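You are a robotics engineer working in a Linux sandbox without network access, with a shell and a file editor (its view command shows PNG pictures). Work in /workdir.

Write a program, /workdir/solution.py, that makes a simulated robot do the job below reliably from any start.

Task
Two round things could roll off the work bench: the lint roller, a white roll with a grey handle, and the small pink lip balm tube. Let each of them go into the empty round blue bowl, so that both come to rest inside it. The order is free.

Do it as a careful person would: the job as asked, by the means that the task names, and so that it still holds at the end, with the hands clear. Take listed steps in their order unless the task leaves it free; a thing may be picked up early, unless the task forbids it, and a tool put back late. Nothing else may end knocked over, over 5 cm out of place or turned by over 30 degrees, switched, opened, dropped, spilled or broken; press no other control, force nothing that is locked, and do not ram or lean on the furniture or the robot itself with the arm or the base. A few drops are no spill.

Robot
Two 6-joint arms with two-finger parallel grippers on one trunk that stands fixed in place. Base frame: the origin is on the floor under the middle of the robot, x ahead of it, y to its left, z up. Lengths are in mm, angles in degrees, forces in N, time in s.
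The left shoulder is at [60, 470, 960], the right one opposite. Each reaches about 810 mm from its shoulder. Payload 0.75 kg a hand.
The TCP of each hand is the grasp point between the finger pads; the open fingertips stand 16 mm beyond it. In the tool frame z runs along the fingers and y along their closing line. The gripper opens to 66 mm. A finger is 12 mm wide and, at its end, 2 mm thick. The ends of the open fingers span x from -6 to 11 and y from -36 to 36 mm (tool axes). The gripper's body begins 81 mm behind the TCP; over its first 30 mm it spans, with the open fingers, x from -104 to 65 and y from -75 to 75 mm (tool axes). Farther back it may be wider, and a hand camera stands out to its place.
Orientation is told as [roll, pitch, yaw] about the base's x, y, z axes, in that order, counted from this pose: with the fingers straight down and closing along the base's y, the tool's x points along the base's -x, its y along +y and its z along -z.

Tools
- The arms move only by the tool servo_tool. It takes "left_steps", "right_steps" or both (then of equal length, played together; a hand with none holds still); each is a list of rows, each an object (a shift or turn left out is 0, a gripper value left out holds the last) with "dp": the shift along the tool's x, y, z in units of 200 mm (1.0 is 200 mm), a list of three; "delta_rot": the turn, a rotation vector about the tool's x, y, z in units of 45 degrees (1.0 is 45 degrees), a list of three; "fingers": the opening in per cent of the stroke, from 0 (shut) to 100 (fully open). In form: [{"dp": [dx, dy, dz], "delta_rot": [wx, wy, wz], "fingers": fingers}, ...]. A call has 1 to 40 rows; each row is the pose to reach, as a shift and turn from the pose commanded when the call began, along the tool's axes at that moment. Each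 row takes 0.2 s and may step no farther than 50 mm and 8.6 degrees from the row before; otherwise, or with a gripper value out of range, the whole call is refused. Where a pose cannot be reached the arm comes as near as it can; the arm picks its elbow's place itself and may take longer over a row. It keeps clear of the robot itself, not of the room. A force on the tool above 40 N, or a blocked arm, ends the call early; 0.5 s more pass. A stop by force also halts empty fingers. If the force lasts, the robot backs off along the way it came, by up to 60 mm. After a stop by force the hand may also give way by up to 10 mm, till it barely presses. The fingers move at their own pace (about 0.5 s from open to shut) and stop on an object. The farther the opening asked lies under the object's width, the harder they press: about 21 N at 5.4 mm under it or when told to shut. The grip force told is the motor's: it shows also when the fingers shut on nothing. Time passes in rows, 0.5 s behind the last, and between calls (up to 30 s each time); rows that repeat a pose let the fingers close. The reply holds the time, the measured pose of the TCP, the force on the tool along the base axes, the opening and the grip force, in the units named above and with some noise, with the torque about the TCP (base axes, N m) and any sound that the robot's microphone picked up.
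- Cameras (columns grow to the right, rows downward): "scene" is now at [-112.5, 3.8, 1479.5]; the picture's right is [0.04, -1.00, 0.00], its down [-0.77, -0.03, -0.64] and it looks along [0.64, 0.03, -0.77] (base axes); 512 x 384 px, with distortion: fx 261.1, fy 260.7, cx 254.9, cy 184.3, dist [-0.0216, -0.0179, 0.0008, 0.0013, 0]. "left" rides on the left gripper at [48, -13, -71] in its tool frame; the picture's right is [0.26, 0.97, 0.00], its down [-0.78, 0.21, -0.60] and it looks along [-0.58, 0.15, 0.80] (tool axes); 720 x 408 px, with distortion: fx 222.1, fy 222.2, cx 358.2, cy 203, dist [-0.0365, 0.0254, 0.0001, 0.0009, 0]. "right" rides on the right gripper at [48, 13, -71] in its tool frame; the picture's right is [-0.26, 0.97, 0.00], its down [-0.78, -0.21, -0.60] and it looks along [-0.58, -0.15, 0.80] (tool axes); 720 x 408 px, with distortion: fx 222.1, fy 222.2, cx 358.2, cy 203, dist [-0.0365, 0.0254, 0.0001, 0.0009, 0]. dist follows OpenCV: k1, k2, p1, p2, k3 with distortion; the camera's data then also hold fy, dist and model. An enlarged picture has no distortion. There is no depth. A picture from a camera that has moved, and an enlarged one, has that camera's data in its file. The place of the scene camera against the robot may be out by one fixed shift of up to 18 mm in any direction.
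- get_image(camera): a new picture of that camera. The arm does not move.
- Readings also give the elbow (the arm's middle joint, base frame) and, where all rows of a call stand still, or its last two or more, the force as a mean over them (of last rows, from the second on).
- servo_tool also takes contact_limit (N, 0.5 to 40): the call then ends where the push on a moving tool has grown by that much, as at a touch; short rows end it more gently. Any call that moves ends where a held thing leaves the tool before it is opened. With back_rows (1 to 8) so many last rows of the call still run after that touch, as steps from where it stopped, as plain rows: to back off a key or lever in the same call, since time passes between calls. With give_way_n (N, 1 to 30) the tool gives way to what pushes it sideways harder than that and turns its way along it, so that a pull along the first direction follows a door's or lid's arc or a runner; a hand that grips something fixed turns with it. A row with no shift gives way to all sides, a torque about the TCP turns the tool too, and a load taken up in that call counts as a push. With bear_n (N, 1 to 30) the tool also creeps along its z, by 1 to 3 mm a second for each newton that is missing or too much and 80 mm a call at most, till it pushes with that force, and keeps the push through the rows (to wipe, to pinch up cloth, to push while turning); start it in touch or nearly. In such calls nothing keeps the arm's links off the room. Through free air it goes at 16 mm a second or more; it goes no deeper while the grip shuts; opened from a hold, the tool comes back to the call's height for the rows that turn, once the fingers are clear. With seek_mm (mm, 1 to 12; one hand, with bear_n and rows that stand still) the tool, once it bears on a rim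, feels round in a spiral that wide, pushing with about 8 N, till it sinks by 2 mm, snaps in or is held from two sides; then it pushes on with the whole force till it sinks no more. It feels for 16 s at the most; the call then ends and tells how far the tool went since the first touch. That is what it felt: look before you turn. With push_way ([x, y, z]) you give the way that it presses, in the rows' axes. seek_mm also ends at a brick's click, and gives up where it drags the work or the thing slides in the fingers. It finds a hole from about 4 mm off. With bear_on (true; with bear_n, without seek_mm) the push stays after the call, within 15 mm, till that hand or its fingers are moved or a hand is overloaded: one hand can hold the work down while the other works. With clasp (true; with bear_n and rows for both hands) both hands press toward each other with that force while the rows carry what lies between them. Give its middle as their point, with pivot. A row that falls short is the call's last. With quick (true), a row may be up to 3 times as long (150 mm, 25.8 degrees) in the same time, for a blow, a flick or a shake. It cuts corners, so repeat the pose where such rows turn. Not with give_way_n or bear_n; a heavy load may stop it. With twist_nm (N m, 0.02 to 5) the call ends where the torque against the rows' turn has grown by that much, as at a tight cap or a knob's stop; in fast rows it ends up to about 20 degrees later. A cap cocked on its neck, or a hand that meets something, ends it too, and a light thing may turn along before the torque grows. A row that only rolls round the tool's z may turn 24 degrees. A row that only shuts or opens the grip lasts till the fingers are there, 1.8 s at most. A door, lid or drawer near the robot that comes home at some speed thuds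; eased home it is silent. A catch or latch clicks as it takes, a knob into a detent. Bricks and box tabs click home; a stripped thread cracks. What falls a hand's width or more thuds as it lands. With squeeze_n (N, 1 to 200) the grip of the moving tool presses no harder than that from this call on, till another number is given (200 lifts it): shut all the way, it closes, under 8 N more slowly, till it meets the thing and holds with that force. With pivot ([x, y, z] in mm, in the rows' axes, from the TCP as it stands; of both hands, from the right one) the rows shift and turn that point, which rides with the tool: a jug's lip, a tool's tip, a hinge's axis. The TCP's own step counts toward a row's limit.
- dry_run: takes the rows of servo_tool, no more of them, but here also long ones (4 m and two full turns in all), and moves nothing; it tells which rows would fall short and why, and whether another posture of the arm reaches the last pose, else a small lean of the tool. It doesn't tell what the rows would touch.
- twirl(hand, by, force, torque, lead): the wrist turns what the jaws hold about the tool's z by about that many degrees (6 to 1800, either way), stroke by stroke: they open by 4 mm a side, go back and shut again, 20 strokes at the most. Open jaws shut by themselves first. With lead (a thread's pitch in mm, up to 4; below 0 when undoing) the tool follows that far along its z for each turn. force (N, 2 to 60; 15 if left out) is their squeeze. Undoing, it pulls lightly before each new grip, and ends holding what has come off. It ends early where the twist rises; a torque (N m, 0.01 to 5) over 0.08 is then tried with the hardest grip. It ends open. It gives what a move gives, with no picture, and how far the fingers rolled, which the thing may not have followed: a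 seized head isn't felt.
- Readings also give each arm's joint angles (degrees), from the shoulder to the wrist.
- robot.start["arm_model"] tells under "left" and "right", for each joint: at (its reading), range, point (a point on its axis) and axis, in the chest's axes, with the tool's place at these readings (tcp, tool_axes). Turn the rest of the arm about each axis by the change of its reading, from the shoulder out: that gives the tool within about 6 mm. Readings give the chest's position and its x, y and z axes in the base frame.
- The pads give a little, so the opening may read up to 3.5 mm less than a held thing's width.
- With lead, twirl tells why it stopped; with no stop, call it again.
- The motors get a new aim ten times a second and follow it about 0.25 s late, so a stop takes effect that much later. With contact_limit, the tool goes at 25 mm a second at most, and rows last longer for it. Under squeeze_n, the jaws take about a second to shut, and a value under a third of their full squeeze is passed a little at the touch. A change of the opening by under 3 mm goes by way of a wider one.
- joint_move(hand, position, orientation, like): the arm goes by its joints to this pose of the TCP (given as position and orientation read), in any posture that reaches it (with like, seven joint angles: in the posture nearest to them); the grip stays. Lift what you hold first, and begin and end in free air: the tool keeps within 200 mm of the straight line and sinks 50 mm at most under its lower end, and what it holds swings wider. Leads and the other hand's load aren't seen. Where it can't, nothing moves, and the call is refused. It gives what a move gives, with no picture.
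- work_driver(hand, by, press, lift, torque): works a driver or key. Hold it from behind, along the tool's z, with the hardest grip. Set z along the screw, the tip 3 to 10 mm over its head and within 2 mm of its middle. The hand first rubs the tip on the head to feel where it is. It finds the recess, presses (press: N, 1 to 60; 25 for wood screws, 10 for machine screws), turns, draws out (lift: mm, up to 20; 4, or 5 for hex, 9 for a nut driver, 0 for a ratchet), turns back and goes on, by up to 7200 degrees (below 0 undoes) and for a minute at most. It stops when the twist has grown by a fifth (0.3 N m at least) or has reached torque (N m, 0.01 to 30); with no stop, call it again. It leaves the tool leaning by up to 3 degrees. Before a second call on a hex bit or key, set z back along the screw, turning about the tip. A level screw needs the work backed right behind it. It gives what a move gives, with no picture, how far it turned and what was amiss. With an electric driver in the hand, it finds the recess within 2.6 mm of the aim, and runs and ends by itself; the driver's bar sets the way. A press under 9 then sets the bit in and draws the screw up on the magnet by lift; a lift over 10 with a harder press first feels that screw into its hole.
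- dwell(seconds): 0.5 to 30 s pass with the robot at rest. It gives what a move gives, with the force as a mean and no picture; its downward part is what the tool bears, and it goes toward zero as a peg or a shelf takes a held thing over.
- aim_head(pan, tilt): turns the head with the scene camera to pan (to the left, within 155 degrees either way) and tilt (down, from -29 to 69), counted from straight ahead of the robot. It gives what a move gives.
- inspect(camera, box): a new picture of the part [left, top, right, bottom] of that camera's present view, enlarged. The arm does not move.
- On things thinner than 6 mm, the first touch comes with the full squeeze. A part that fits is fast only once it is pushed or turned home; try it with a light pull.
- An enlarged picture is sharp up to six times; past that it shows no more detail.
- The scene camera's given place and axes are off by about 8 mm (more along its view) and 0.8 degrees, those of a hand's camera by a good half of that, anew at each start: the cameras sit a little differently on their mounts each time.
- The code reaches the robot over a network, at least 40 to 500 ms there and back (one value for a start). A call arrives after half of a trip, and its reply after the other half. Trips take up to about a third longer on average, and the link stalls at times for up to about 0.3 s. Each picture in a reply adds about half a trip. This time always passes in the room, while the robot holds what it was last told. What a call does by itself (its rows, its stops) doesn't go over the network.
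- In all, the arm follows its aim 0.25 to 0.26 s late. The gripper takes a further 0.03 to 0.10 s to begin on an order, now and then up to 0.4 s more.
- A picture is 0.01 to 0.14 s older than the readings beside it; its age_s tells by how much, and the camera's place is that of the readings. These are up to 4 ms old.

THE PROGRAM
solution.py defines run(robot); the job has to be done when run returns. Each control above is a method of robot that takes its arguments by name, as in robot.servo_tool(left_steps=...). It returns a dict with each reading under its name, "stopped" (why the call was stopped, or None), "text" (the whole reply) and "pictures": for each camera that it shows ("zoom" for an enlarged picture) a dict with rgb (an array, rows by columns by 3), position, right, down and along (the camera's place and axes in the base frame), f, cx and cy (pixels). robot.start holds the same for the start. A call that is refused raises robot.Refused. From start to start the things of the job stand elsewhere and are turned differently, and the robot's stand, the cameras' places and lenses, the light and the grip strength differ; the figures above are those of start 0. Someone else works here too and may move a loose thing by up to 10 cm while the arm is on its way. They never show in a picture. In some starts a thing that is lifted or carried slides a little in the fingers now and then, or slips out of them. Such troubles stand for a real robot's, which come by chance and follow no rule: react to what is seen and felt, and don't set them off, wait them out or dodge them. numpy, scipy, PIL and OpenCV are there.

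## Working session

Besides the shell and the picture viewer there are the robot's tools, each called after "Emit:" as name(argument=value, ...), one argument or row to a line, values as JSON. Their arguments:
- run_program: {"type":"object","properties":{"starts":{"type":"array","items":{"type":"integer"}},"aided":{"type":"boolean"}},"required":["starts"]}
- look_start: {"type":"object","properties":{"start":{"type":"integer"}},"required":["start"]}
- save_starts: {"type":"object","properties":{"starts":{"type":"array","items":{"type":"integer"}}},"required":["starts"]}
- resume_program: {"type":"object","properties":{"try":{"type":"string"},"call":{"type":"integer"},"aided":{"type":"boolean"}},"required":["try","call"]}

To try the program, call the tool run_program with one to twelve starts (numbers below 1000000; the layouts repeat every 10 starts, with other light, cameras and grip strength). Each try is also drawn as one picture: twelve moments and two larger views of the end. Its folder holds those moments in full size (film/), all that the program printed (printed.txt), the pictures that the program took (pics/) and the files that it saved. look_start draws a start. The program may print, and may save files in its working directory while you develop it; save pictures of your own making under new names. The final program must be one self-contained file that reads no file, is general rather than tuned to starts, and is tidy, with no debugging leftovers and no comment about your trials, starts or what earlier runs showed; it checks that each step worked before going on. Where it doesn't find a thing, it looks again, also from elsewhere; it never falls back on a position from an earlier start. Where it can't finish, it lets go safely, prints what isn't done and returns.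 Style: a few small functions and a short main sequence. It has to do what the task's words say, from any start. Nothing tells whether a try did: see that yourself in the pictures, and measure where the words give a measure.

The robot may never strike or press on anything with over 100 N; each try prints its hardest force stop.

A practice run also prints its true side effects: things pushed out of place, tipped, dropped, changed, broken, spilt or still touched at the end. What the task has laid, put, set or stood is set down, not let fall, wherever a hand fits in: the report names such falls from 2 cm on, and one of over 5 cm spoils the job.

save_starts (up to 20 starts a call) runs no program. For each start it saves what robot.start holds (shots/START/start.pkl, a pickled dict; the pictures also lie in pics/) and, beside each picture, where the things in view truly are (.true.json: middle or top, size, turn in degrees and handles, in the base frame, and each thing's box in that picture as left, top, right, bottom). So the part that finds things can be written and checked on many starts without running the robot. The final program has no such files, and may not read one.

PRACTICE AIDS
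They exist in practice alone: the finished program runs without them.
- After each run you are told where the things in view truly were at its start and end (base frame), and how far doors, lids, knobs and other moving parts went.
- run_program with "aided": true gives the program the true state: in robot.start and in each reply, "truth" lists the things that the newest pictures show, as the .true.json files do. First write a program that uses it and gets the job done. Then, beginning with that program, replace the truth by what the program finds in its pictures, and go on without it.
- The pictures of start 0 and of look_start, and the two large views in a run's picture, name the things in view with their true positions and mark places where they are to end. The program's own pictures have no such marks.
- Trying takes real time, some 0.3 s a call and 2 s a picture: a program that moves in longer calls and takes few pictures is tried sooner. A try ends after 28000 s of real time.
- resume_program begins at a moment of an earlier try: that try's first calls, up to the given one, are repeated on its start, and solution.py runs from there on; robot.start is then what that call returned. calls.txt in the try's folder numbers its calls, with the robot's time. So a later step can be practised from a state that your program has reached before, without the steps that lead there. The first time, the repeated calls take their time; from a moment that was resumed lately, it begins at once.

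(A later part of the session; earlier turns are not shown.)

View /workdir/pics/a.png

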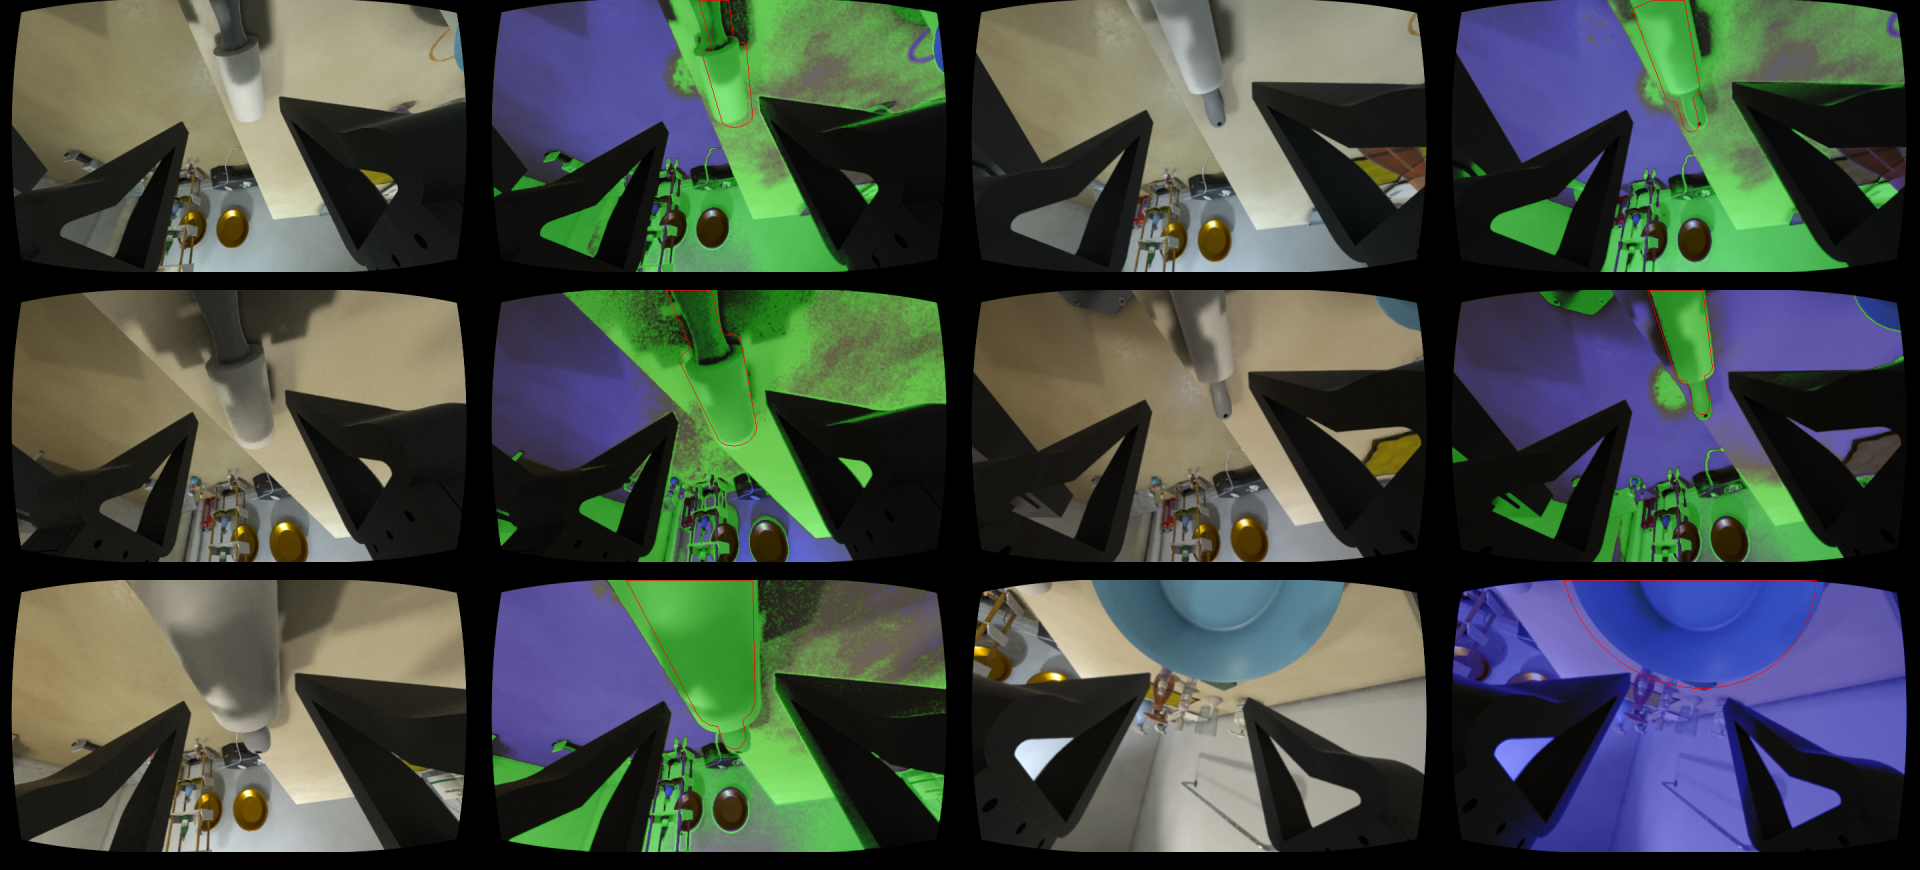

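```bash
cd /workdir && cat -n dev/main.py | sed -n 1,340p
```

```text
     1	"""Lay the lip balm tube and the lint roller in the blue bowl.
     2	
     3	The head camera finds the things; the camera of the working hand then guides the fingers. A thing
     4	that the arm at the bowl cannot take is first set down for it by the other arm.
     5	
     6	Lengths are in mm and angles in degrees, in the base frame. A spot is (x, y, yaw) on the bench.
     7	A pose of a hand is (x, y, z, yaw, lean, tilt): the fingers close across the yaw direction, and
     8	point from straight down to the left of it by lean and along it by tilt.
     9	"""
    10	from collections import namedtuple
    11	from contextlib import suppress
    12	from itertools import product
    13	
    14	import cv2
    15	import numpy as np
    16	from scipy.optimize import minimize
    17	from scipy.spatial.transform import Rotation
    18	
    19	BENCH = 760.0
    20	RIM, RIM_RADIUS, FOOT_RADIUS = BENCH + 93, 123.0, 82.0
    21	TRAVEL = RIM + 110          # the height at which an empty hand passes over everything
    22	SAG = 20.0                  # how far a rising hand stays under its aim
    23	OPEN = 66.0
    24	ATTEMPTS = 6
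    25	SHOULDER = {"left": np.array([60.0, 470, 960]), "right": np.array([60.0, -470, 960])}
    26	MIRROR = {"left": np.ones(6), "right": np.array([1, -1, 1, -1, -1, 1])}
    27	PARK = np.array([260.0, 380, 1060, -30, 0, 0])
    28	LOOKOUTS = np.array([[300.0, 150, 1000, -20, 0, 0], [540, 240, 1000, -60, 0, 0]])
    29	HEAD_TILT, HEAD_BOXES = 48, ([140, 90, 400, 285], [40, 10, 470, 330])
    30	# Outer points of the fingers, their rail, the camera and the bracket, in the tool frame.
    31	HAND = np.array([*product((-6, 9), (-35, 35), [16]), *product((-28, 28), (-56, 56), [-55]),
    32	                 *product((-20, 20), (-76, -38, 0, 38, 76), [-78]),
    33	                 *product((-104, 65), (-25, 25), [-78])], float)
    34	CELL = 2.5
    35	PLAN = np.stack(np.meshgrid(np.arange(150, 950, CELL), np.arange(-650, 650, CELL)), -1)
    36	
    37	
    38	class Setback(Exception):
    39	    """A step did not work; the scene has to be looked at anew."""
    40	
    41	
    42	# ---------------------------------------------------------------- the things
    43	
    44	def wrap(angle):
    45	    return (angle + 180) % 360 - 180
    46	
    47	
    48	def unit(angle):
    49	    return np.array([np.cos(np.radians(angle)), np.sin(np.radians(angle)), 0])
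    50	
    51	
    52	def heading(vector):
    53	    return np.degrees(np.arctan2(vector[1], vector[0]))
    54	
    55	
    56	def distance(a, b):
    57	    return np.linalg.norm(a[..., :2] - b[:2], axis=-1)
    58	
    59	
    60	def ramp(value, low, high):
    61	    return np.clip((value - low) / (high - low), 0, 1)
    62	
    63	
    64	def rod(*rings):
    65	    """Points of a convex round part that lies along x, from its (x, radius) rings."""
    66	    return np.array([(x, *r * unit(a)[:2]) for x, r in rings for a in range(0, 360, 20)])
    67	
    68	
    69	def disc(radius, z):
    70	    return np.array([radius * unit(a) + [0, 0, z] for a in range(0, 360, 6)])
    71	
    72	
    73	def finger_end(side):
    74	    """Points of the end of an open finger, in the tool frame."""
    75	    tip = [(x, side * y, 16) for x in (-0.8, 8.6) for y in (33, 34.4)]
    76	    return np.array(tip + [(x, side * y, -25) for x in (-8.5, 18) for y in (33, 49)])
    77	
    78	
    79	def looks_pink(view):
    80	    return view.evidence(ramp(view.red, 0.1, 0.26) * ramp(view.blue, -0.28, -0.18))
    81	
    82	
    83	def looks_colourless(view):
    84	    return view.evidence(ramp(view.blue, 0.04, 0.12) * ramp(view.blue, 0.44, 0.33) * ramp(view.red, 0.12, 0.06))
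    85	
    86	
    87	def looks_blue(view):
    88	    return ramp(view.blue, 0.35, 0.55) - ramp(view.blue, 0.14, 0.06) * ramp(view.light, 0.22, 0.32)
    89	
    90	
    91	# parts: convex point sets round the point where the thing is gripped; height: that point's z.
    92	# most_lean: the lean at which the lower finger still gets under its middle.
    93	# berth: its place from the bowl's middle (along itself, to the side) and the hand's lean there.
    94	# slope, play: how far its tail is to be raised in the bowl, and how much that may be missed.
    95	Thing = namedtuple("Thing", "name colour height parts width most_lean berth slope play",
    96	                   defaults=[None] * 5)
    97	TUBE = Thing("lip balm tube", looks_pink, BENCH + 10, [rod((-21, 8.5), (21, 8.5))],
    98	             width=18, most_lean=12, berth=(0, 38, 18), slope=0, play=25)
    99	ROLLER = Thing("lint roller", looks_colourless, BENCH + 25.5,
   100	               [rod((-24, 25.5), (76, 25.5)), rod((-24, 12.5), (-88, 14), (-100, 10), (-106, 3))],
   101	               width=50, most_lean=40, berth=(8, -6, 0), slope=8, play=8)
   102	BOWL = Thing("blue bowl", looks_blue, RIM,
   103	             [np.vstack([disc(RIM_RADIUS, 0), disc(FOOT_RADIUS, BENCH - RIM)])])
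   104	
   105	
   106	def placed(thing, spot):
   107	    """The thing's parts when it lies at that spot."""
   108	    turn = np.array([unit(spot[2]), unit(spot[2] + 90), [0, 0, 1]])
   109	    return [part @ turn + [spot[0], spot[1], thing.height] for part in thing.parts]
   110	
   111	
   112	# ---------------------------------------------------------------- seeing
   113	
   114	def fill(shape, outlines):
   115	    mask = np.zeros(shape[:2], np.uint8)
   116	    for points in outlines:
   117	        hull = cv2.convexHull((np.clip(points, -2e4, 2e4) * 16).round().astype(np.int32))
   118	        cv2.fillConvexPoly(mask, hull, 1, cv2.LINE_8, 4)
   119	    return mask
   120	
   121	
   122	def grow(mask, pixels):
   123	    return cv2.dilate(mask, np.ones((2 * pixels + 1, 2 * pixels + 1), np.uint8))
   124	
   125	
   126	def best(score, start, steps):
   127	    """The parameters near start with the highest score."""
   128	    start = np.array(start, float)
   129	    for scale in (1, 0.4):
   130	        simplex = np.vstack([start, start + scale * np.diag(steps)])
   131	        start = minimize(lambda x: -score(x), start, method="Nelder-Mead", options=dict(
   132	            initial_simplex=simplex, xatol=0.15, fatol=2, maxfev=300)).x
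   133	    return start
   134	
   135	
   136	class View:
   137	    """An undistorted picture with its camera, and its colours relative to the bench about a spot."""
   138	
   139	    def __init__(self, reply, about):
   140	        picture, = reply["pictures"].values()
   141	        self.position = np.array(picture["position"], float)
   142	        self.axes = np.array([picture["right"], picture["down"], picture["along"]])
   143	        self.lens = np.array([[picture["f"], 0, picture["cx"]],
   144	                              [0, picture.get("fy", picture["f"]), picture["cy"]], [0, 0, 1]])
   145	        rgb = cv2.undistort(picture["rgb"], self.lens, np.array(picture.get("dist", np.zeros(5))))
   146	        smooth = cv2.GaussianBlur(rgb.astype(np.float32), (0, 0), 1.0)
   147	        r, g, b = np.log(smooth + 4).transpose(2, 0, 1)
   148	        self.grey, blue, red = smooth.mean(-1), b - (r + g) / 2, r - g
   149	        bench = self.paint([disc(220, BENCH) + [about[0], about[1], 0]]) > 0
   150	        bench |= bench.sum() < 500
   151	        bench &= self.grey >= 0.4 * np.percentile(self.grey[bench], 90)
   152	        bench &= abs(blue - np.percentile(blue[bench], 20, method="nearest")) < 0.1
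   153	        self.blue, self.red = blue - np.median(blue[bench]), red - np.median(red[bench])
   154	        self.light = self.grey / (np.percentile(self.grey[bench], 90) + 1)
   155	
   156	    def evidence(self, likeness):
   157	        """+1 where a pixel looks like the thing, -1 where not, 0 where it is too dark to tell.
   158	        The bench lends its colour to shaded faces, so a no needs more light than a yes."""
   159	        sure = np.where(likeness > 0.5, ramp(self.light, 0.22, 0.32), ramp(self.light, 0.35, 0.75))
   160	        return (2 * likeness - 1) * sure
   161	
   162	    def project(self, points):
   163	        seen = (points - self.position) @ (self.lens @ self.axes).T
   164	        return seen[..., :2] / np.maximum(seen[..., 2:], 5)
   165	
   166	    def paint(self, parts):
   167	        return fill(self.grey.shape, [self.project(part) for part in parts])
   168	
   169	    def cover(self, evidence, parts):
   170	        return float(np.vdot(evidence, self.paint(parts)))
   171	
   172	    def from_above(self, layer, z):
   173	        """A layer of the picture, laid onto the level z of the plan."""
   174	        pixels = self.project(np.dstack([PLAN, np.full(PLAN.shape[:2], z)])).astype(np.float32)
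   175	        return cv2.remap(layer.astype(np.float32), pixels, None, cv2.INTER_LINEAR)
   176	
   177	    def match(self, evidence, parts):
   178	        """How well an outline stands out, from -1 to 1: like the thing inside, unlike it around."""
   179	        inside = self.paint(parts)
   180	        around = grow(inside, 1 + int(np.sqrt(inside.sum()) / 8)) - inside
   181	        mean = [np.vdot(evidence, mask) / (np.vdot(abs(evidence), mask) + 0.1 * mask.sum() + 20)
   182	                for mask in (inside, around)]
   183	        return min(mean[0], 0.2 - mean[1])
   184	
   185	
   186	def on_plan(layer, points):
   187	    """What a layer of the plan holds at these points."""
   188	    cells = np.clip((points[..., :2] - PLAN[0, 0]) / CELL + 0.5, 0, np.array(layer.shape[::-1]) - 1)
   189	    return layer[tuple(cells.astype(int).T[::-1])]
   190	
   191	
   192	def likely_spots(view, thing, evidence, allowed, yaws):
   193	    """The places in the allowed part of the plan that look most like the thing."""
   194	    plan, scores = view.from_above(evidence, thing.height), []
   195	    for yaw in yaws:
   196	        shape = fill((121, 121), [part[:, :2] / CELL + 60 for part in placed(thing, (0, 0, yaw))])
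   197	        around = grow(shape, 9) - grow(shape, 4)
   198	        scores.append(cv2.filter2D(plan, -1, shape / shape.sum() - 0.6 * around / around.sum()))
   199	    score, which = np.where(allowed, np.max(scores, 0), -9), np.argmax(scores, 0)
   200	    for _ in range(3):
   201	        cell = np.unravel_index(score.argmax(), score.shape)
   202	        if score[cell] > 0:
   203	            yield np.r_[PLAN[cell], yaws[which[cell]]]
   204	        score[distance(PLAN, PLAN[cell]) < 50] = -9
   205	
   206	
   207	def locate(view, thing, allowed, yaws=range(0, 360, 15), beside=None):
   208	    """The spot where the thing's outline fits the picture, or None. The bowl that it may lie
   209	    beside is left out, as its outer wall has hardly more colour than the roller."""
   210	    evidence = thing.colour(view)
   211	    if beside is not None and thing is ROLLER:
   212	        evidence[(grow(view.paint(placed(BOWL, beside)), 3) > 0) & (evidence > 0)] = 0
   213	    found, top = None, 0.52
   214	    for spot in likely_spots(view, thing, evidence, allowed, yaws):
   215	        spot = best(lambda s: view.cover(evidence, placed(thing, s)), spot, [8, 8, 8])
   216	        match = view.match(evidence, placed(thing, spot))
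   217	        if match > top and on_plan(allowed, spot):
   218	            found, top = spot, match
   219	    return found
   220	
   221	
   222	def mount_shift(view, grey, pose):
   223	    """How far a hand camera sits off its given place, in tool axes, from where it sees the open
   224	    fingers: they are the dark part of grey."""
   225	    tcp, axes = pose[:3], tool_axes(pose)
   226	    tips = view.project(tcp + np.array([[0, -33, 10], [0, 33, 10]]) @ axes.T)
   227	    window = fill(grey.shape, [disc(55, 0)[:, :2] + tip for tip in tips])
   228	    dark, bright = np.percentile(grey[window > 0], [8, 70])
   229	    evidence = (1 - 2 * ramp((grey - dark) / (bright - dark + 1), 0.25, 0.45)) * window
   230	    shift = best(lambda s: view.cover(evidence, [tcp + (finger_end(k) - s) @ axes.T for k in (-1, 1)]),
   231	                 np.zeros(3), [3, 3, 3])
   232	    return np.clip(shift, -12, 12)
   233	
   234	
   235	def fit_bowl(view, pose, start):
   236	    """The bowl's spot as seen from a hand, whose true slant and height are fitted with it."""
   237	    def outline(x):
   238	        slant = Rotation.from_rotvec([x[3], x[4], 0], degrees=True).as_matrix()
   239	        return [(part + [0, 0, x[2]] - pose[:3]) @ slant + pose[:3] for part in placed(BOWL, (*x[:2], 0))]
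   240	
   241	    evidence = looks_blue(view)
   242	    x = best(lambda x: view.cover(evidence, outline(x)) - 4 * np.sum(x[2:] ** 2),
   243	             np.r_[start[:2], 0, 0, 0], [15, 15, 3, 3, 3])
   244	    if view.match(evidence, outline(x)) < 0.6:
   245	        raise Setback("the hand camera does not see the bowl")
   246	    return np.r_[x[:2], 0]
   247	
   248	
   249	def lies_in_bowl(view, thing, bowl):
   250	    inside = view.paint([disc(radius, z) + [*bowl[:2], 0] for radius, z in ((100, RIM), (70, BENCH))])
   251	    return np.sum((thing.colour(view) > 0.5) * inside) > 0.3 * view.paint(placed(thing, bowl)).sum()
   252	
   253	
   254	def bench_room(view, bowl, thing, spot):
   255	    """For each cell of the plan, how far it is from the bench's edges; 0 near other things."""
   256	    tinted = (np.maximum(abs(view.blue), abs(view.red)) > 0.12) & (view.light > 0.3)
   257	    smooth = np.hypot(*np.gradient(np.log(view.grey + 4))) < 0.02
   258	    plain = view.from_above(smooth & ~tinted & (view.light > 0.3), BENCH) > 0.99
   259	    patches = cv2.connectedComponents(1 - grow(np.uint8(~plain), 1))[1]
   260	    patch = np.bincount(patches[distance(PLAN, bowl) < 250], minlength=2)[1:].argmax() + 1
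   261	    top = fill(plain.shape, [np.argwhere((patches == patch) | (distance(PLAN, bowl) < FOOT_RADIUS))[:, ::-1]])
   262	    others = tinted & (grow(view.paint(placed(thing, spot) + placed(BOWL, bowl)), 7) == 0)
   263	    taken = np.uint8(view.from_above(others, BENCH) > 0.5) * cv2.erode(top, np.ones((9, 9)))
   264	    free = (grow(taken, 20) == 0) & (distance(PLAN, bowl) > 155)
   265	    return cv2.distanceTransform(top, cv2.DIST_L2, 5) * CELL * free
   266	
   267	
   268	# ---------------------------------------------------------------- planning
   269	
   270	def tool_axes(pose):
   271	    return Rotation.from_euler("ZXY", pose[3:] * [1, 1, -1], degrees=True).as_matrix() * [-1, 1, -1]
   272	
   273	
   274	def at_height(pose, z):
   275	    return np.r_[pose[:2], z, pose[3:]]
   276	
   277	
   278	def backed(pose, length):
   279	    """The pose drawn back along the fingers."""
   280	    return pose - np.r_[length * tool_axes(pose)[:, 2], 0, 0, 0]
   281	
   282	
   283	def spare_reach(hand, pose):
   284	    """How much farther out from its shoulder the wrist could go."""
   285	    x, y, z = backed(pose, 200)[:3] - SHOULDER[hand]
   286	    limit = 302 + np.sqrt(300 ** 2 - (47 - z) ** 2) if z < 94 else np.sqrt(606 ** 2 - z ** 2)
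   287	    return limit - np.hypot(x, y)
   288	
   289	
   290	def in_reach(hand, pose):
   291	    """The pose, drawn in toward the shoulder if the arm is too short for it."""
   292	    outward = unit(heading(backed(pose, 200)[:3] - SHOULDER[hand]))
   293	    return pose + np.r_[outward * min(0, spare_reach(hand, pose) - 4), 0, 0, 0]
   294	
   295	
   296	def bowl_clearance(points, bowl):
   297	    wall = np.interp(points[:, 2], [BENCH, RIM], [FOOT_RADIUS, RIM_RADIUS])
   298	    return np.maximum(distance(points, bowl) - wall, points[:, 2] - RIM).min()
   299	
   300	
   301	def strain(hand, pose, bowl):
   302	    """By how much the way down to a pose cuts into the margins of wrist, reach and bowl."""
   303	    twist = abs(pose[3] - heading(pose[:3] - SHOULDER[hand]))
   304	    reach = min(spare_reach(hand, backed(pose, length)) for length in (0, 60))
   305	    points = np.vstack([HAND - [0, 0, length] for length in (0, 25, 50, 80)])
   306	    clearance = bowl_clearance(pose[:3] + points @ tool_axes(pose).T, bowl)
   307	    return max(0, twist - 130) + max(0, 25 - reach) + max(0, 20 - clearance)
   308	
   309	
   310	def bowl_hand(bowl):
   311	    return min(SHOULDER, key=lambda hand: distance(SHOULDER[hand], bowl))
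   312	
   313	
   314	def berth(thing, bowl, turn=0):
   315	    """The pose that lays the thing on the bowl's floor, tilted as far as the reach needs.
   316	    turn is 0 or 180: the thing's yaw from that of the hand."""
   317	    hand, (along, aside, lean) = bowl_hand(bowl), thing.berth
   318	    yaw = heading(bowl - SHOULDER[hand])
   319	    x, y, _ = bowl + along * unit(yaw + turn) + aside * unit(yaw + 90)
   320	    for tilt in range(20, 60):
   321	        pose = np.array([x, y, thing.height + 5, yaw, lean, tilt])
   322	        if spare_reach(hand, pose) > 14:
   323	            return pose
   324	    raise Setback("the bowl is out of reach")
   325	
   326	
   327	def grip_pose(thing, spot, turn, lean, tilt):
   328	    return backed(np.array([*spot[:2], thing.height, wrap(spot[2] + turn), lean, tilt]), 3)
   329	
   330	
   331	Grip = namedtuple("Grip", "cost hand pose turn")
   332	
   333	
   334	def easiest_grip(thing, spot, bowl, ways):
   335	    """The best of the ways (hand, turn, lean, tilt, wanted tilt) to take the thing."""
   336	    grips = []
   337	    for hand, turn, lean, tilt, wanted in ways:
   338	        pose = grip_pose(thing, spot, turn, lean, tilt)
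   339	        cost = strain(hand, pose, bowl) + 8 * abs(lean) / thing.most_lean + 0.1 * abs(tilt - wanted)
   340	        grips.append(Grip(cost + 0.01 * abs(pose[3]), hand, pose, turn))
```

```bash
cd /workdir && cat -n dev/main.py | sed -n 340,720p
```

```text
   340	        grips.append(Grip(cost + 0.01 * abs(pose[3]), hand, pose, turn))
   341	    return min(grips, key=lambda grip: grip.cost)
   342	
   343	
   344	def grip_for_bowl(thing, spot, bowl):
   345	    """The best grip from which the thing can be laid straight in the bowl."""
   346	    ways = []
   347	    for turn in (0, 180):
   348	        wanted = berth(thing, bowl, turn)[5] + (-thing.slope if turn else thing.slope)
   349	        tilts = np.unique(np.minimum(wanted + thing.play * np.linspace(-1, 1, 5), 28 if turn else 33))
   350	        ways += product([bowl_hand(bowl)], [turn], thing.most_lean * np.linspace(-1, 1, 9), tilts, [wanted])
   351	    return easiest_grip(thing, spot, bowl, ways)
   352	
   353	
   354	def any_grip(thing, spot, bowl):
   355	    leans = thing.most_lean * np.linspace(-1, 1, 21)
   356	    return easiest_grip(thing, spot, bowl, product(SHOULDER, (0, 180), leans, range(-20, 29, 6), [10]))
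   357	
   358	
   359	def relay_pose(thing, grip, bowl, room):
   360	    """Where to set the thing down, on free bench, so that the arm at the bowl can take it well."""
   361	    shoulder, spots = SHOULDER[bowl_hand(bowl)], []
   362	    cells = ((room > 30) & (distance(PLAN, shoulder) < 690))[::6, ::6]
   363	    for point, angle, turn in product(PLAN[::6, ::6][cells], (-20, 0, 20), (0, 180)):
   364	        spot = np.r_[point, heading(point - shoulder[:2]) + angle + turn]
   365	        line = point + np.outer([-60, 0, 70], unit(spot[2])[:2])
   366	        swing = abs(wrap(spot[2] + grip.turn) - grip.pose[3])
   367	        spots.append((0.08 * swing - min(*on_plan(room, line) * [2, 1, 1], 100), spot))
   368	    options = []
   369	    for cost, spot in sorted(spots, key=lambda option: option[0])[:200]:
   370	        if options and cost > min(options)[0]:
   371	            break
   372	        ways = product([grip.hand], [grip.turn], thing.most_lean * np.linspace(-0.6, 0.6, 7), [grip.pose[5]], [0])
   373	        down, up = easiest_grip(thing, spot, bowl, ways), grip_for_bowl(thing, spot, bowl)
   374	        options.append((cost + 2 * (down.cost + up.cost) + 5 * max(0, up.cost - 7), tuple(down.pose)))
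   375	    if not options:
   376	        raise Setback("there is no room to hand it over")
   377	    return np.array(min(options)[1])
   378	
   379	
   380	# ---------------------------------------------------------------- moving
   381	
   382	class Arm:
   383	    """One arm with its camera. Its joints are soft, so it is steered by its readings."""
   384	
   385	    def __init__(self, robot, hand):
   386	        self.robot, self.hand, self.readings = robot, hand, robot.start
   387	        self.aim, self.load, self.brightest, self.mount = self.pose, None, 0, np.zeros(3)
   388	
   389	    @property
   390	    def pose(self):
   391	        turn = Rotation.from_euler("xyz", self.readings[self.hand + "_orientation"], degrees=True)
   392	        return np.r_[self.readings[self.hand + "_position"], turn.as_euler("ZXY", degrees=True) * [1, 1, -1]]
   393	
   394	    @property
   395	    def gap(self):
   396	        return self.readings[self.hand + "_finger_gap"]
   397	
   398	    def play(self, path, gap=None):
   399	        axes = tool_axes(self.aim)
   400	        rows = [{"dp": ((pose - self.aim)[:3] @ axes / 200).tolist(),
   401	                 "delta_rot": (Rotation.from_matrix(axes.T @ tool_axes(pose)).as_rotvec(degrees=True) / 45).tolist()}
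   402	                for pose in path]
   403	        if gap is not None:
   404	            rows[0]["fingers"] = 100 * min(gap, OPEN) / OPEN
   405	        self.readings = self.robot.servo_tool(**{self.hand + "_steps": rows})
   406	        stopped = self.readings["stopped"]
   407	        self.aim = self.pose if stopped or "out of reach" in self.readings["text"] else path[-1]
   408	        if self.load and self.gap < 0.45 * self.load.width:
   409	            self.load = None
   410	            raise Setback("it slipped out of the fingers")
   411	        if stopped:
   412	            raise Setback(f"the {self.hand} arm was stopped: {stopped}")
   413	
   414	    def glide(self, aim, step=30):
   415	        """Lead the aim there in a straight line."""
   416	        change = aim - self.aim
   417	        count = int(np.linalg.norm(change[:3]) / step + abs(change[3:]).sum() / 7.5) + 1
   418	        path = [in_reach(self.hand, self.aim + change * k / count) for k in [*range(1, count + 1), count]]
   419	        for first in range(0, len(path), 20):
   420	            self.play(path[first:first + 20])
   421	
   422	    def fingers(self, gap):
   423	        self.play([self.aim] * 3, gap)
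   424	
   425	    def nudge(self, goal, step=20):
   426	        """Add to the aim what the hand lacks to the goal. Friction would swallow a small rise."""
   427	        lead = np.clip(self.aim - self.pose, -20, 20)
   428	        lead[3:] = np.clip(lead[3:], -8, 8)
   429	        self.glide(at_height(goal + lead, min(goal[2] + lead[2], self.aim[2])), step)
   430	
   431	    def come_down(self, goal):
   432	        goal = in_reach(self.hand, goal)
   433	        for _ in range(4):
   434	            miss = self.pose - goal
   435	            if np.hypot(*miss[:2]) < 2.5 and miss[2] < 4 and abs(miss[3:]).max() < 2:
   436	                return
   437	            self.nudge(goal)
   438	
   439	    def feel_down(self, goal):
   440	        """Sink to the goal in small steps, or till the hand stalls on something."""
   441	        start = self.pose
   442	        free_lag = max(start[2] - self.aim[2], 3)
   443	        for _ in range(40):
   444	            height = self.pose[2]
   445	            if height < goal[2] + 1.5:
   446	                return
   447	            step = min(4, height - goal[2])
   448	            self.nudge(goal + (start - goal) * (height - step - goal[2]) / (start[2] - goal[2]))
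   449	            lag = self.pose[2] - self.aim[2]
   450	            if height - self.pose[2] > 0.6 * step:
   451	                free_lag = np.clip(lag, 3, 11)
   452	            if lag > free_lag + 6:
   453	                return self.glide(at_height(self.aim, self.pose[2] + 11))
   454	
   455	    def lift(self, length):
   456	        """Draw the hand up, square to a thing that lies between the fingers."""
   457	        up = backed(self.aim * [0, 0, 0, 1, 1, 0], length)[:3]
   458	        self.glide(np.r_[self.aim[:2], self.pose[2] + SAG, self.aim[3:]] + np.r_[up, 0, 0, 0], 15)
   459	
   460	    def travel(self, pose):
   461	        """Take the empty hand to above a pose."""
   462	        if self.pose[2] < RIM:
   463	            self.lift(45)
   464	        if self.pose[2] < TRAVEL - 40:
   465	            self.glide(at_height(self.aim, TRAVEL))
   466	        if self.gap < OPEN - 2:
   467	            self.fingers(OPEN)
   468	        self.glide(at_height(pose, max(pose[2], TRAVEL)), 45)
   469	
   470	    def park(self):
   471	        if distance(self.pose, PARK * MIRROR[self.hand]) > 30:
   472	            self.travel(PARK * MIRROR[self.hand])
   473	
   474	    def close_on(self, thing):
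   475	        self.fingers(0)
   476	        if abs(self.gap - thing.width) > 6:
   477	            self.fingers(OPEN)
   478	            raise Setback("the fingers did not close on it")
   479	        self.load = thing
   480	
   481	    def let_go(self):
   482	        thing, self.load = self.load, None
   483	        self.fingers(self.gap + 6)
   484	        self.fingers(1.5 * thing.width)
   485	
   486	    def view(self, about):
   487	        view = View(self.robot.get_image(camera=self.hand), about)
   488	        if self.gap > OPEN - 1:
   489	            self.brightest = np.maximum(self.brightest, view.grey)
   490	            self.mount = mount_shift(view, self.brightest, self.pose)
   491	        view.position += tool_axes(self.pose) @ self.mount
   492	        return view
   493	
   494	
   495	class Workplace:
   496	    """The robot at its bench, with what it has last seen there."""
   497	
   498	    def __init__(self, robot):
   499	        self.robot, self.arms = robot, {hand: Arm(robot, hand) for hand in SHOULDER}
   500	        self.head_shift, self.bowl, self.overview, self.taken_at = np.zeros(3), None, None, None
   501	        self.reachable = np.minimum(*[distance(PLAN, point) for point in SHOULDER.values()]) < 790
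   502	        robot.aim_head(pan=0, tilt=HEAD_TILT)
   503	
   504	    def head_views(self):
   505	        for box in HEAD_BOXES:
   506	            view = View(self.robot.inspect(camera="scene", box=box), (550, 0))
   507	            view.position += self.head_shift
   508	            yield view
   509	
   510	    def track_bowl(self):
   511	        """Find the bowl from the head; gives that view."""
   512	        for view in self.head_views():
   513	            bowl = locate(view, BOWL, self.reachable, [0])
   514	            if bowl is not None:
   515	                self.bowl = bowl * [1, 1, 0]
   516	                return view
   517	        raise Setback("the bowl is not in sight")
   518	
   519	    def clear_away(self):
   520	        """Put back what a hand still holds, and park both arms."""
   521	        for arm in self.arms.values():
   522	            if arm.load:
   523	                self.set_down(arm, self.taken_at)
   524	            arm.park()
   525	
   526	    def survey(self):
   527	        self.clear_away()
   528	        self.overview = self.track_bowl()
   529	
   530	    def bowl_holds(self, thing):
   531	        """Look into the bowl. This also brings the head camera into line with the hand."""
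   532	        arm, middle = self.arms[bowl_hand(self.bowl)], berth(ROLLER, self.bowl)
   533	        arm.travel(middle - np.r_[110 * unit(middle[3]), 0, 0, 0])
   534	        view = arm.view(self.bowl)
   535	        self.track_bowl()
   536	        error = fit_bowl(view, arm.pose, self.bowl) - self.bowl
   537	        if np.linalg.norm(self.head_shift + error) > 70:
   538	            raise Setback("the cameras disagree about the bowl")
   539	        self.head_shift, self.bowl = self.head_shift + error, self.bowl + error
   540	        self.overview.position += error
   541	        return lies_in_bowl(view, thing, self.bowl)
   542	
   543	    def on_bench(self, thing, view):
   544	        return locate(view, thing, self.reachable & (distance(PLAN, self.bowl) > 90), beside=self.bowl)
   545	
   546	    def searching_views(self):
   547	        yield self.overview
   548	        for arm in self.arms.values():
   549	            arm.park()
   550	        yield from self.head_views()
   551	        for arm in self.arms.values():
   552	            for lookout in LOOKOUTS * MIRROR[arm.hand]:
   553	                arm.travel(lookout)
   554	                yield arm.view(self.bowl)
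   555	            arm.park()
   556	
   557	    def find(self, thing):
   558	        for view in self.searching_views():
   559	            spot = self.on_bench(thing, view)
   560	            if spot is not None:
   561	                return spot
   562	        raise Setback("it is not in sight")
   563	
   564	    def pick(self, thing, spot, grip):
   565	        """Home in on the thing with the hand's camera, grip it and lift it off the bench."""
   566	        arm, pose = self.arms[grip.hand], grip.pose
   567	        for other in self.arms.values():
   568	            if other is not arm:
   569	                other.park()
   570	        arm.travel(backed(pose, 130))
   571	        for length, leeway in ((130, 55), (65, 25), (32, 25)):
   572	            arm.come_down(backed(pose, length))
   573	            seen = locate(arm.view(spot), thing, distance(PLAN, spot) < leeway,
   574	                          spot[2] + np.array([0, -12, 12]), self.bowl)
   575	            if seen is None:
   576	                raise Setback("it is no longer where it was")
   577	            if length < 50:     # so close, the camera looks along the thing and judges only sideways
   578	                seen -= unit(spot[2]) * ((seen - spot) @ unit(spot[2]))
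   579	            spot, pose = seen, grip_pose(thing, seen, grip.turn, *pose[4:])
   580	        arm.fingers(thing.width + 24)
   581	        arm.come_down(backed(pose, 26))
   582	        arm.feel_down(pose)
   583	        arm.close_on(thing)
   584	        self.taken_at = at_height(arm.pose, pose[2])
   585	        arm.lift(25)
   586	        return arm
   587	
   588	    def carry(self, arm, goal, height):
   589	        """Carry the load level to above the goal."""
   590	        if height + SAG > arm.aim[2]:
   591	            arm.glide(at_height(arm.aim, height + SAG), 20)
   592	        arm.glide(at_height(goal, arm.aim[2]), 20)
   593	
   594	    def set_down(self, arm, goal):
   595	        """Lay the load on the bench. It stays low unless the bowl is in the way."""
   596	        body = np.vstack([HAND, [(x, 0, 25) for x in range(-110, 111, 20)]])
   597	        way = np.linspace(arm.pose, at_height(goal, goal[2] + 20), 12)[1:]
   598	        free = all(bowl_clearance(pose[:3] + body @ tool_axes(pose).T, self.bowl) > 8 for pose in way)
   599	        self.carry(arm, goal, goal[2] + 25 if free else RIM + 65)
   600	        arm.come_down(at_height(goal, goal[2] + 16))
   601	        arm.feel_down(at_height(goal, goal[2] - 8))
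   602	        arm.let_go()
   603	
   604	    def lay_in_bowl(self, arm, turn):
   605	        """Lower the load into the bowl, which is looked at again at each stage of the way."""
   606	        thing = arm.load
   607	        self.track_bowl()
   608	        for _ in range(4):
   609	            bowl, goal = self.bowl, berth(thing, self.bowl, turn)
   610	            self.carry(arm, goal, thing.height + RIM - BENCH + 40)
   611	            for height in (thing.height + RIM - BENCH + 20, goal[2] + 45):
   612	                arm.come_down(at_height(goal, height))
   613	                self.track_bowl()
   614	                if distance(bowl, self.bowl) > 15:
   615	                    break
   616	            else:
   617	                arm.feel_down(goal)
   618	                return arm.let_go()
   619	        raise Setback("the bowl does not stay in its place")
   620	
   621	    def advance(self, thing, spot):
   622	        """Lay the thing in the bowl or, failing a grip for that, where there will be one."""
   623	        grip = grip_for_bowl(thing, spot, self.bowl)
   624	        if grip.cost < 14:
   625	            return self.lay_in_bowl(self.pick(thing, spot, grip), grip.turn)
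   626	        grip = any_grip(thing, spot, self.bowl)
   627	        if grip.cost > 35:
   628	            raise Setback("no hand can get at it")
   629	        goal = relay_pose(thing, grip, self.bowl, bench_room(self.overview, self.bowl, thing, spot))
   630	        arm, bowl = self.pick(thing, spot, grip), self.bowl
   631	        self.track_bowl()
   632	        if distance(bowl, self.bowl) > 15:
   633	            raise Setback("the bowl has moved")
   634	        self.set_down(arm, goal)
   635	
   636	
   637	# ---------------------------------------------------------------- the job
   638	
   639	def put_away(place, thing):
   640	    """Work on a thing till it is seen in the bowl; tells whether it is."""
   641	    for attempt in range(ATTEMPTS + 1):
   642	        try:
   643	            place.survey()
   644	            if place.bowl_holds(thing):
   645	                return True
   646	            if attempt < ATTEMPTS:
   647	                place.advance(thing, place.find(thing))
   648	        except Setback as setback:
   649	            print(f"{thing.name}: {setback}")
   650	    return False
   651	
   652	
   653	def run(robot):
   654	    place = Workplace(robot)
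   655	    done = {thing.name: put_away(place, thing) for thing in (TUBE, ROLLER)}
   656	    for _ in range(3):
   657	        with suppress(Setback):
   658	            place.clear_away()
   659	    for name, inside in done.items():
   660	        print(f"The {name} lies in the bowl." if inside else f"Not done: the {name} is not in the bowl.")
```

```bash
cd /workdir && cat dev/tail.py dev/build.sh dev/rep.py dev/v.py dev/ev.py; ls; ls dev
```

```text
# ======== development only ========
import pickle as _pk, sys as _sys, time as _time, traceback as _tb
np.set_printoptions(suppress=True, precision=1, linewidth=200)
_T = open("trace.txt", "w"); _LOG = []
def _say(*a): print(*a, file=_T, flush=True)
def _where(k=2):
    f = _sys._getframe(k); out = []
    while f and f.f_code.co_name not in ("put_away", "run"):
        out.append(f.f_code.co_name); f = f.f_back
    return "/".join(n for n in out[::-1] if n not in ("play", "glide", "advance", "g", "<genexpr>"))
class _Proxy:
    def __init__(s, r): s.r, s.start, s.Refused, s.n = r, r.start, r.Refused, 0
    def __getattr__(s, name):
        def call(**k):
            rep = getattr(s.r, name)(**k); s.n += 1
            if name in ("get_image", "inspect"):
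                t = rep.get("truth", []); t = {q["name"]: q for q in (t["things"] if isinstance(t, dict) else t)}
                arm = _P[0].arms.get(k["camera"])
                _LOG.append(dict(n=s.n, tag=_where(), cam=k["camera"], pic=dict(list(rep["pictures"].values())[0], rgb=cv2.imencode(".png", list(rep["pictures"].values())[0]["rgb"])[1]), truth=t,
                                 poses={h: a.pose for h, a in _P[0].arms.items()}, gaps={h: a.gap for h, a in _P[0].arms.items()}))
                _say(s.n, "PIC", len(_LOG) - 1, k["camera"], _where(), {n[:4]: (*[round(c) for c in q["centre"]], q["yaw"], q["tilt"]) for n, q in t.items() if n[:4] in ("lint", "blue", "pink")})
            return rep
        return call
_P = []
_play = Arm.play
def g(self, path, gap=None):
    try: _play(self, path, gap)
    finally: _say(self.robot.n, self.hand[0], self.readings["time_s"], _where(), self.pose, "lag", (self.pose - path[-1]), "F", self.readings[self.hand + "_contact_force"], "gap", self.gap, self.readings["stopped"] or "", "OOR" if "out of reach" in self.readings["text"] else "", [(k, v) for k, v in self.readings.items() if "sound" in k or "hear" in k or "micro" in k] or "")
Arm.play = g
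def _spy(name, fmt):
    f = globals()[name]
    def g(*a, **k):
        t = _time.process_time(); r = f(*a, **k); _say("   >", name, fmt(a, r), f"{_time.process_time() - t:.1f}s"); return r
    globals()[name] = g
_match = View.match; _M = []
def _m(s, e, p):
    r = _match(s, e, p); _M.append(round(float(r), 2)); return r
View.match = _m
def _ms():
    r = list(_M); _M.clear(); return r
_spy("locate", lambda a, r: (a[1].name, r, _ms())); _spy("fit_bowl", lambda a, r: (r, _ms())); _spy("mount_shift", lambda a, r: r)
_spy("relay_pose", lambda a, r: r); _spy("any_grip", lambda a, r: r)
_pick = Workplace.pick
def _pk2(s, thing, spot, grip): _say("PICK", thing.name, spot, grip, "bowl", s.bowl, "shift", s.head_shift); return _pick(s, thing, spot, grip)
Workplace.pick = _pk2
_init = Workplace.__init__
def _i(s, r): _P[:] = [s]; _init(s, r)
Workplace.__init__ = _i
_sb = Setback.__init__
def _s(s, m): _say("SETBACK", m); _sb(s, m)
Setback.__init__ = _s
_run = run
def run(robot):
    try: _run(_Proxy(robot))
    finally: _pk.dump(_LOG, open("log.pkl", "wb"))
cd /workdir; if [ "$1" = final ]; then cp dev/main.py solution.py; else cat dev/main.py dev/tail.py > solution.py; fi; python3 -m py_compile solution.py
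import sys,glob,re; sys.path.insert(0,'/workdir/dev')
for f in sorted(glob.glob(f'/workdir/runs/{sys.argv[1]}_*/trace.txt')):
    T=open(f).read().splitlines(); out=f.split('/')[-2]+':'
    for i,l in enumerate(T):
        if l.startswith('PICK'): out+=' '+l[5:8]+re.search(r"hand='(.)",l)[1].upper()
        if l.startswith('SETBACK'):
            k=next((x for x in T[i:i+2]+T[i::-1] if re.match(r'\d+ [lr] ',x)))
            out+=f" [{l[8:36]} @{k.split()[0]}]"
        if 'OOR' in l: out+=f' OOR@{l.split()[0]}'
        if 'let_go' in l and 'let_go' not in T[i-1]: out+=' z'+re.search(r'\[\s*\S+\s+\S+\s+(\S+)',l)[1]
    print(out)
import sys,pickle; sys.path.insert(0,'/workdir/dev')
import cv2, numpy as np
from sheet import sheet
def load(run):
    L=pickle.load(open(f'/workdir/runs/{run}/log.pkl','rb'))
    for e in L: e['pic']['rgb']=cv2.imdecode(e['pic']['rgb'],1)
    return L
if __name__=='__main__':
    ims=[]
    for a in sys.argv[3:]:
        run,sel=a.split(':'); L=load(run)
        idx=[int(k) for k in sel.split(',')] if sel[0].isdigit() or sel[0]=='-' else [i for i,e in enumerate(L) if sel in e['tag']+' '+e['cam']]
        for i in idx:
            im=L[i]['pic']['rgb'][...,::-1].copy(); cv2.putText(im,f"{run} {i} {L[i]['tag'][-30:]}",(5,18),0,.55,(255,255,255),1); ims.append(im)
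    sheet(ims,'/workdir/pics/a.png',int(sys.argv[1]),int(sys.argv[2]))
import sys; sys.path.insert(0,'/workdir/dev')
from v import *
from main import *
NM={'lint roller':ROLLER,'pink lip balm tube':TUBE,'blue wash bowl':BOWL}
def true_spot(t):
    c=np.array(t['centre'])
    if 'roller' in t['name']: return np.r_[(c+15*unit(t['yaw']))[:2],t['yaw']]
    if 'tube' in t['name']: return np.r_[(c+11*unit(t['yaw']+90))[:2],t['yaw']+90]
    return np.r_[c[:2],0]
def mk(e,about): return View({'pictures':{'z':e['pic']}},about)
def draw(e,v,partss=(),ev=None):
    p=e['pic']; im=cv2.undistort(p['rgb'],v.lens,np.array(p.get('dist',np.zeros(5))))[...,::-1].copy()
    if ev is not None: im=(im*.6+np.dstack([np.clip(-ev,0,1),np.clip(ev,0,1),0*ev])*100).astype(np.uint8)
    for parts in partss: cv2.drawContours(im,cv2.findContours(v.paint(parts),cv2.RETR_LIST,cv2.CHAIN_APPROX_NONE)[0],-1,(0,0,255),1)
    return im
if __name__=='__main__':
    ims=[]
    for a in sys.argv[1:]:
        run,sel,k=a.split(':'); L=load(run); nm=[n for n in NM if n[0]==k][0]
        for i in map(int,sel.split(',')):
            e=L[i]; ts=true_spot(e['truth'][nm]); v=mk(e,ts if e['cam']!='scene' else (550,0))
            ims+=[draw(e,v),draw(e,v,[placed(NM[nm],ts)],NM[nm].colour(v))]
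    sheet(ims,'/workdir/pics/a.png',4,480,290 if e['cam']!='scene' else None)
__pycache__
dev
pics
runs
shots
solution.py
start0
build.sh
collect.py
data.py
ev.py
geo.py
lib0.py
lib1.py
lib2.py
main.py
p1_vision.py
rep.py
sheet.py
t1.py
t2.py
t3.py
t4.py
t5.py
t6.py
t7.py
t8.py
t9.py
tail.py
v.py
```

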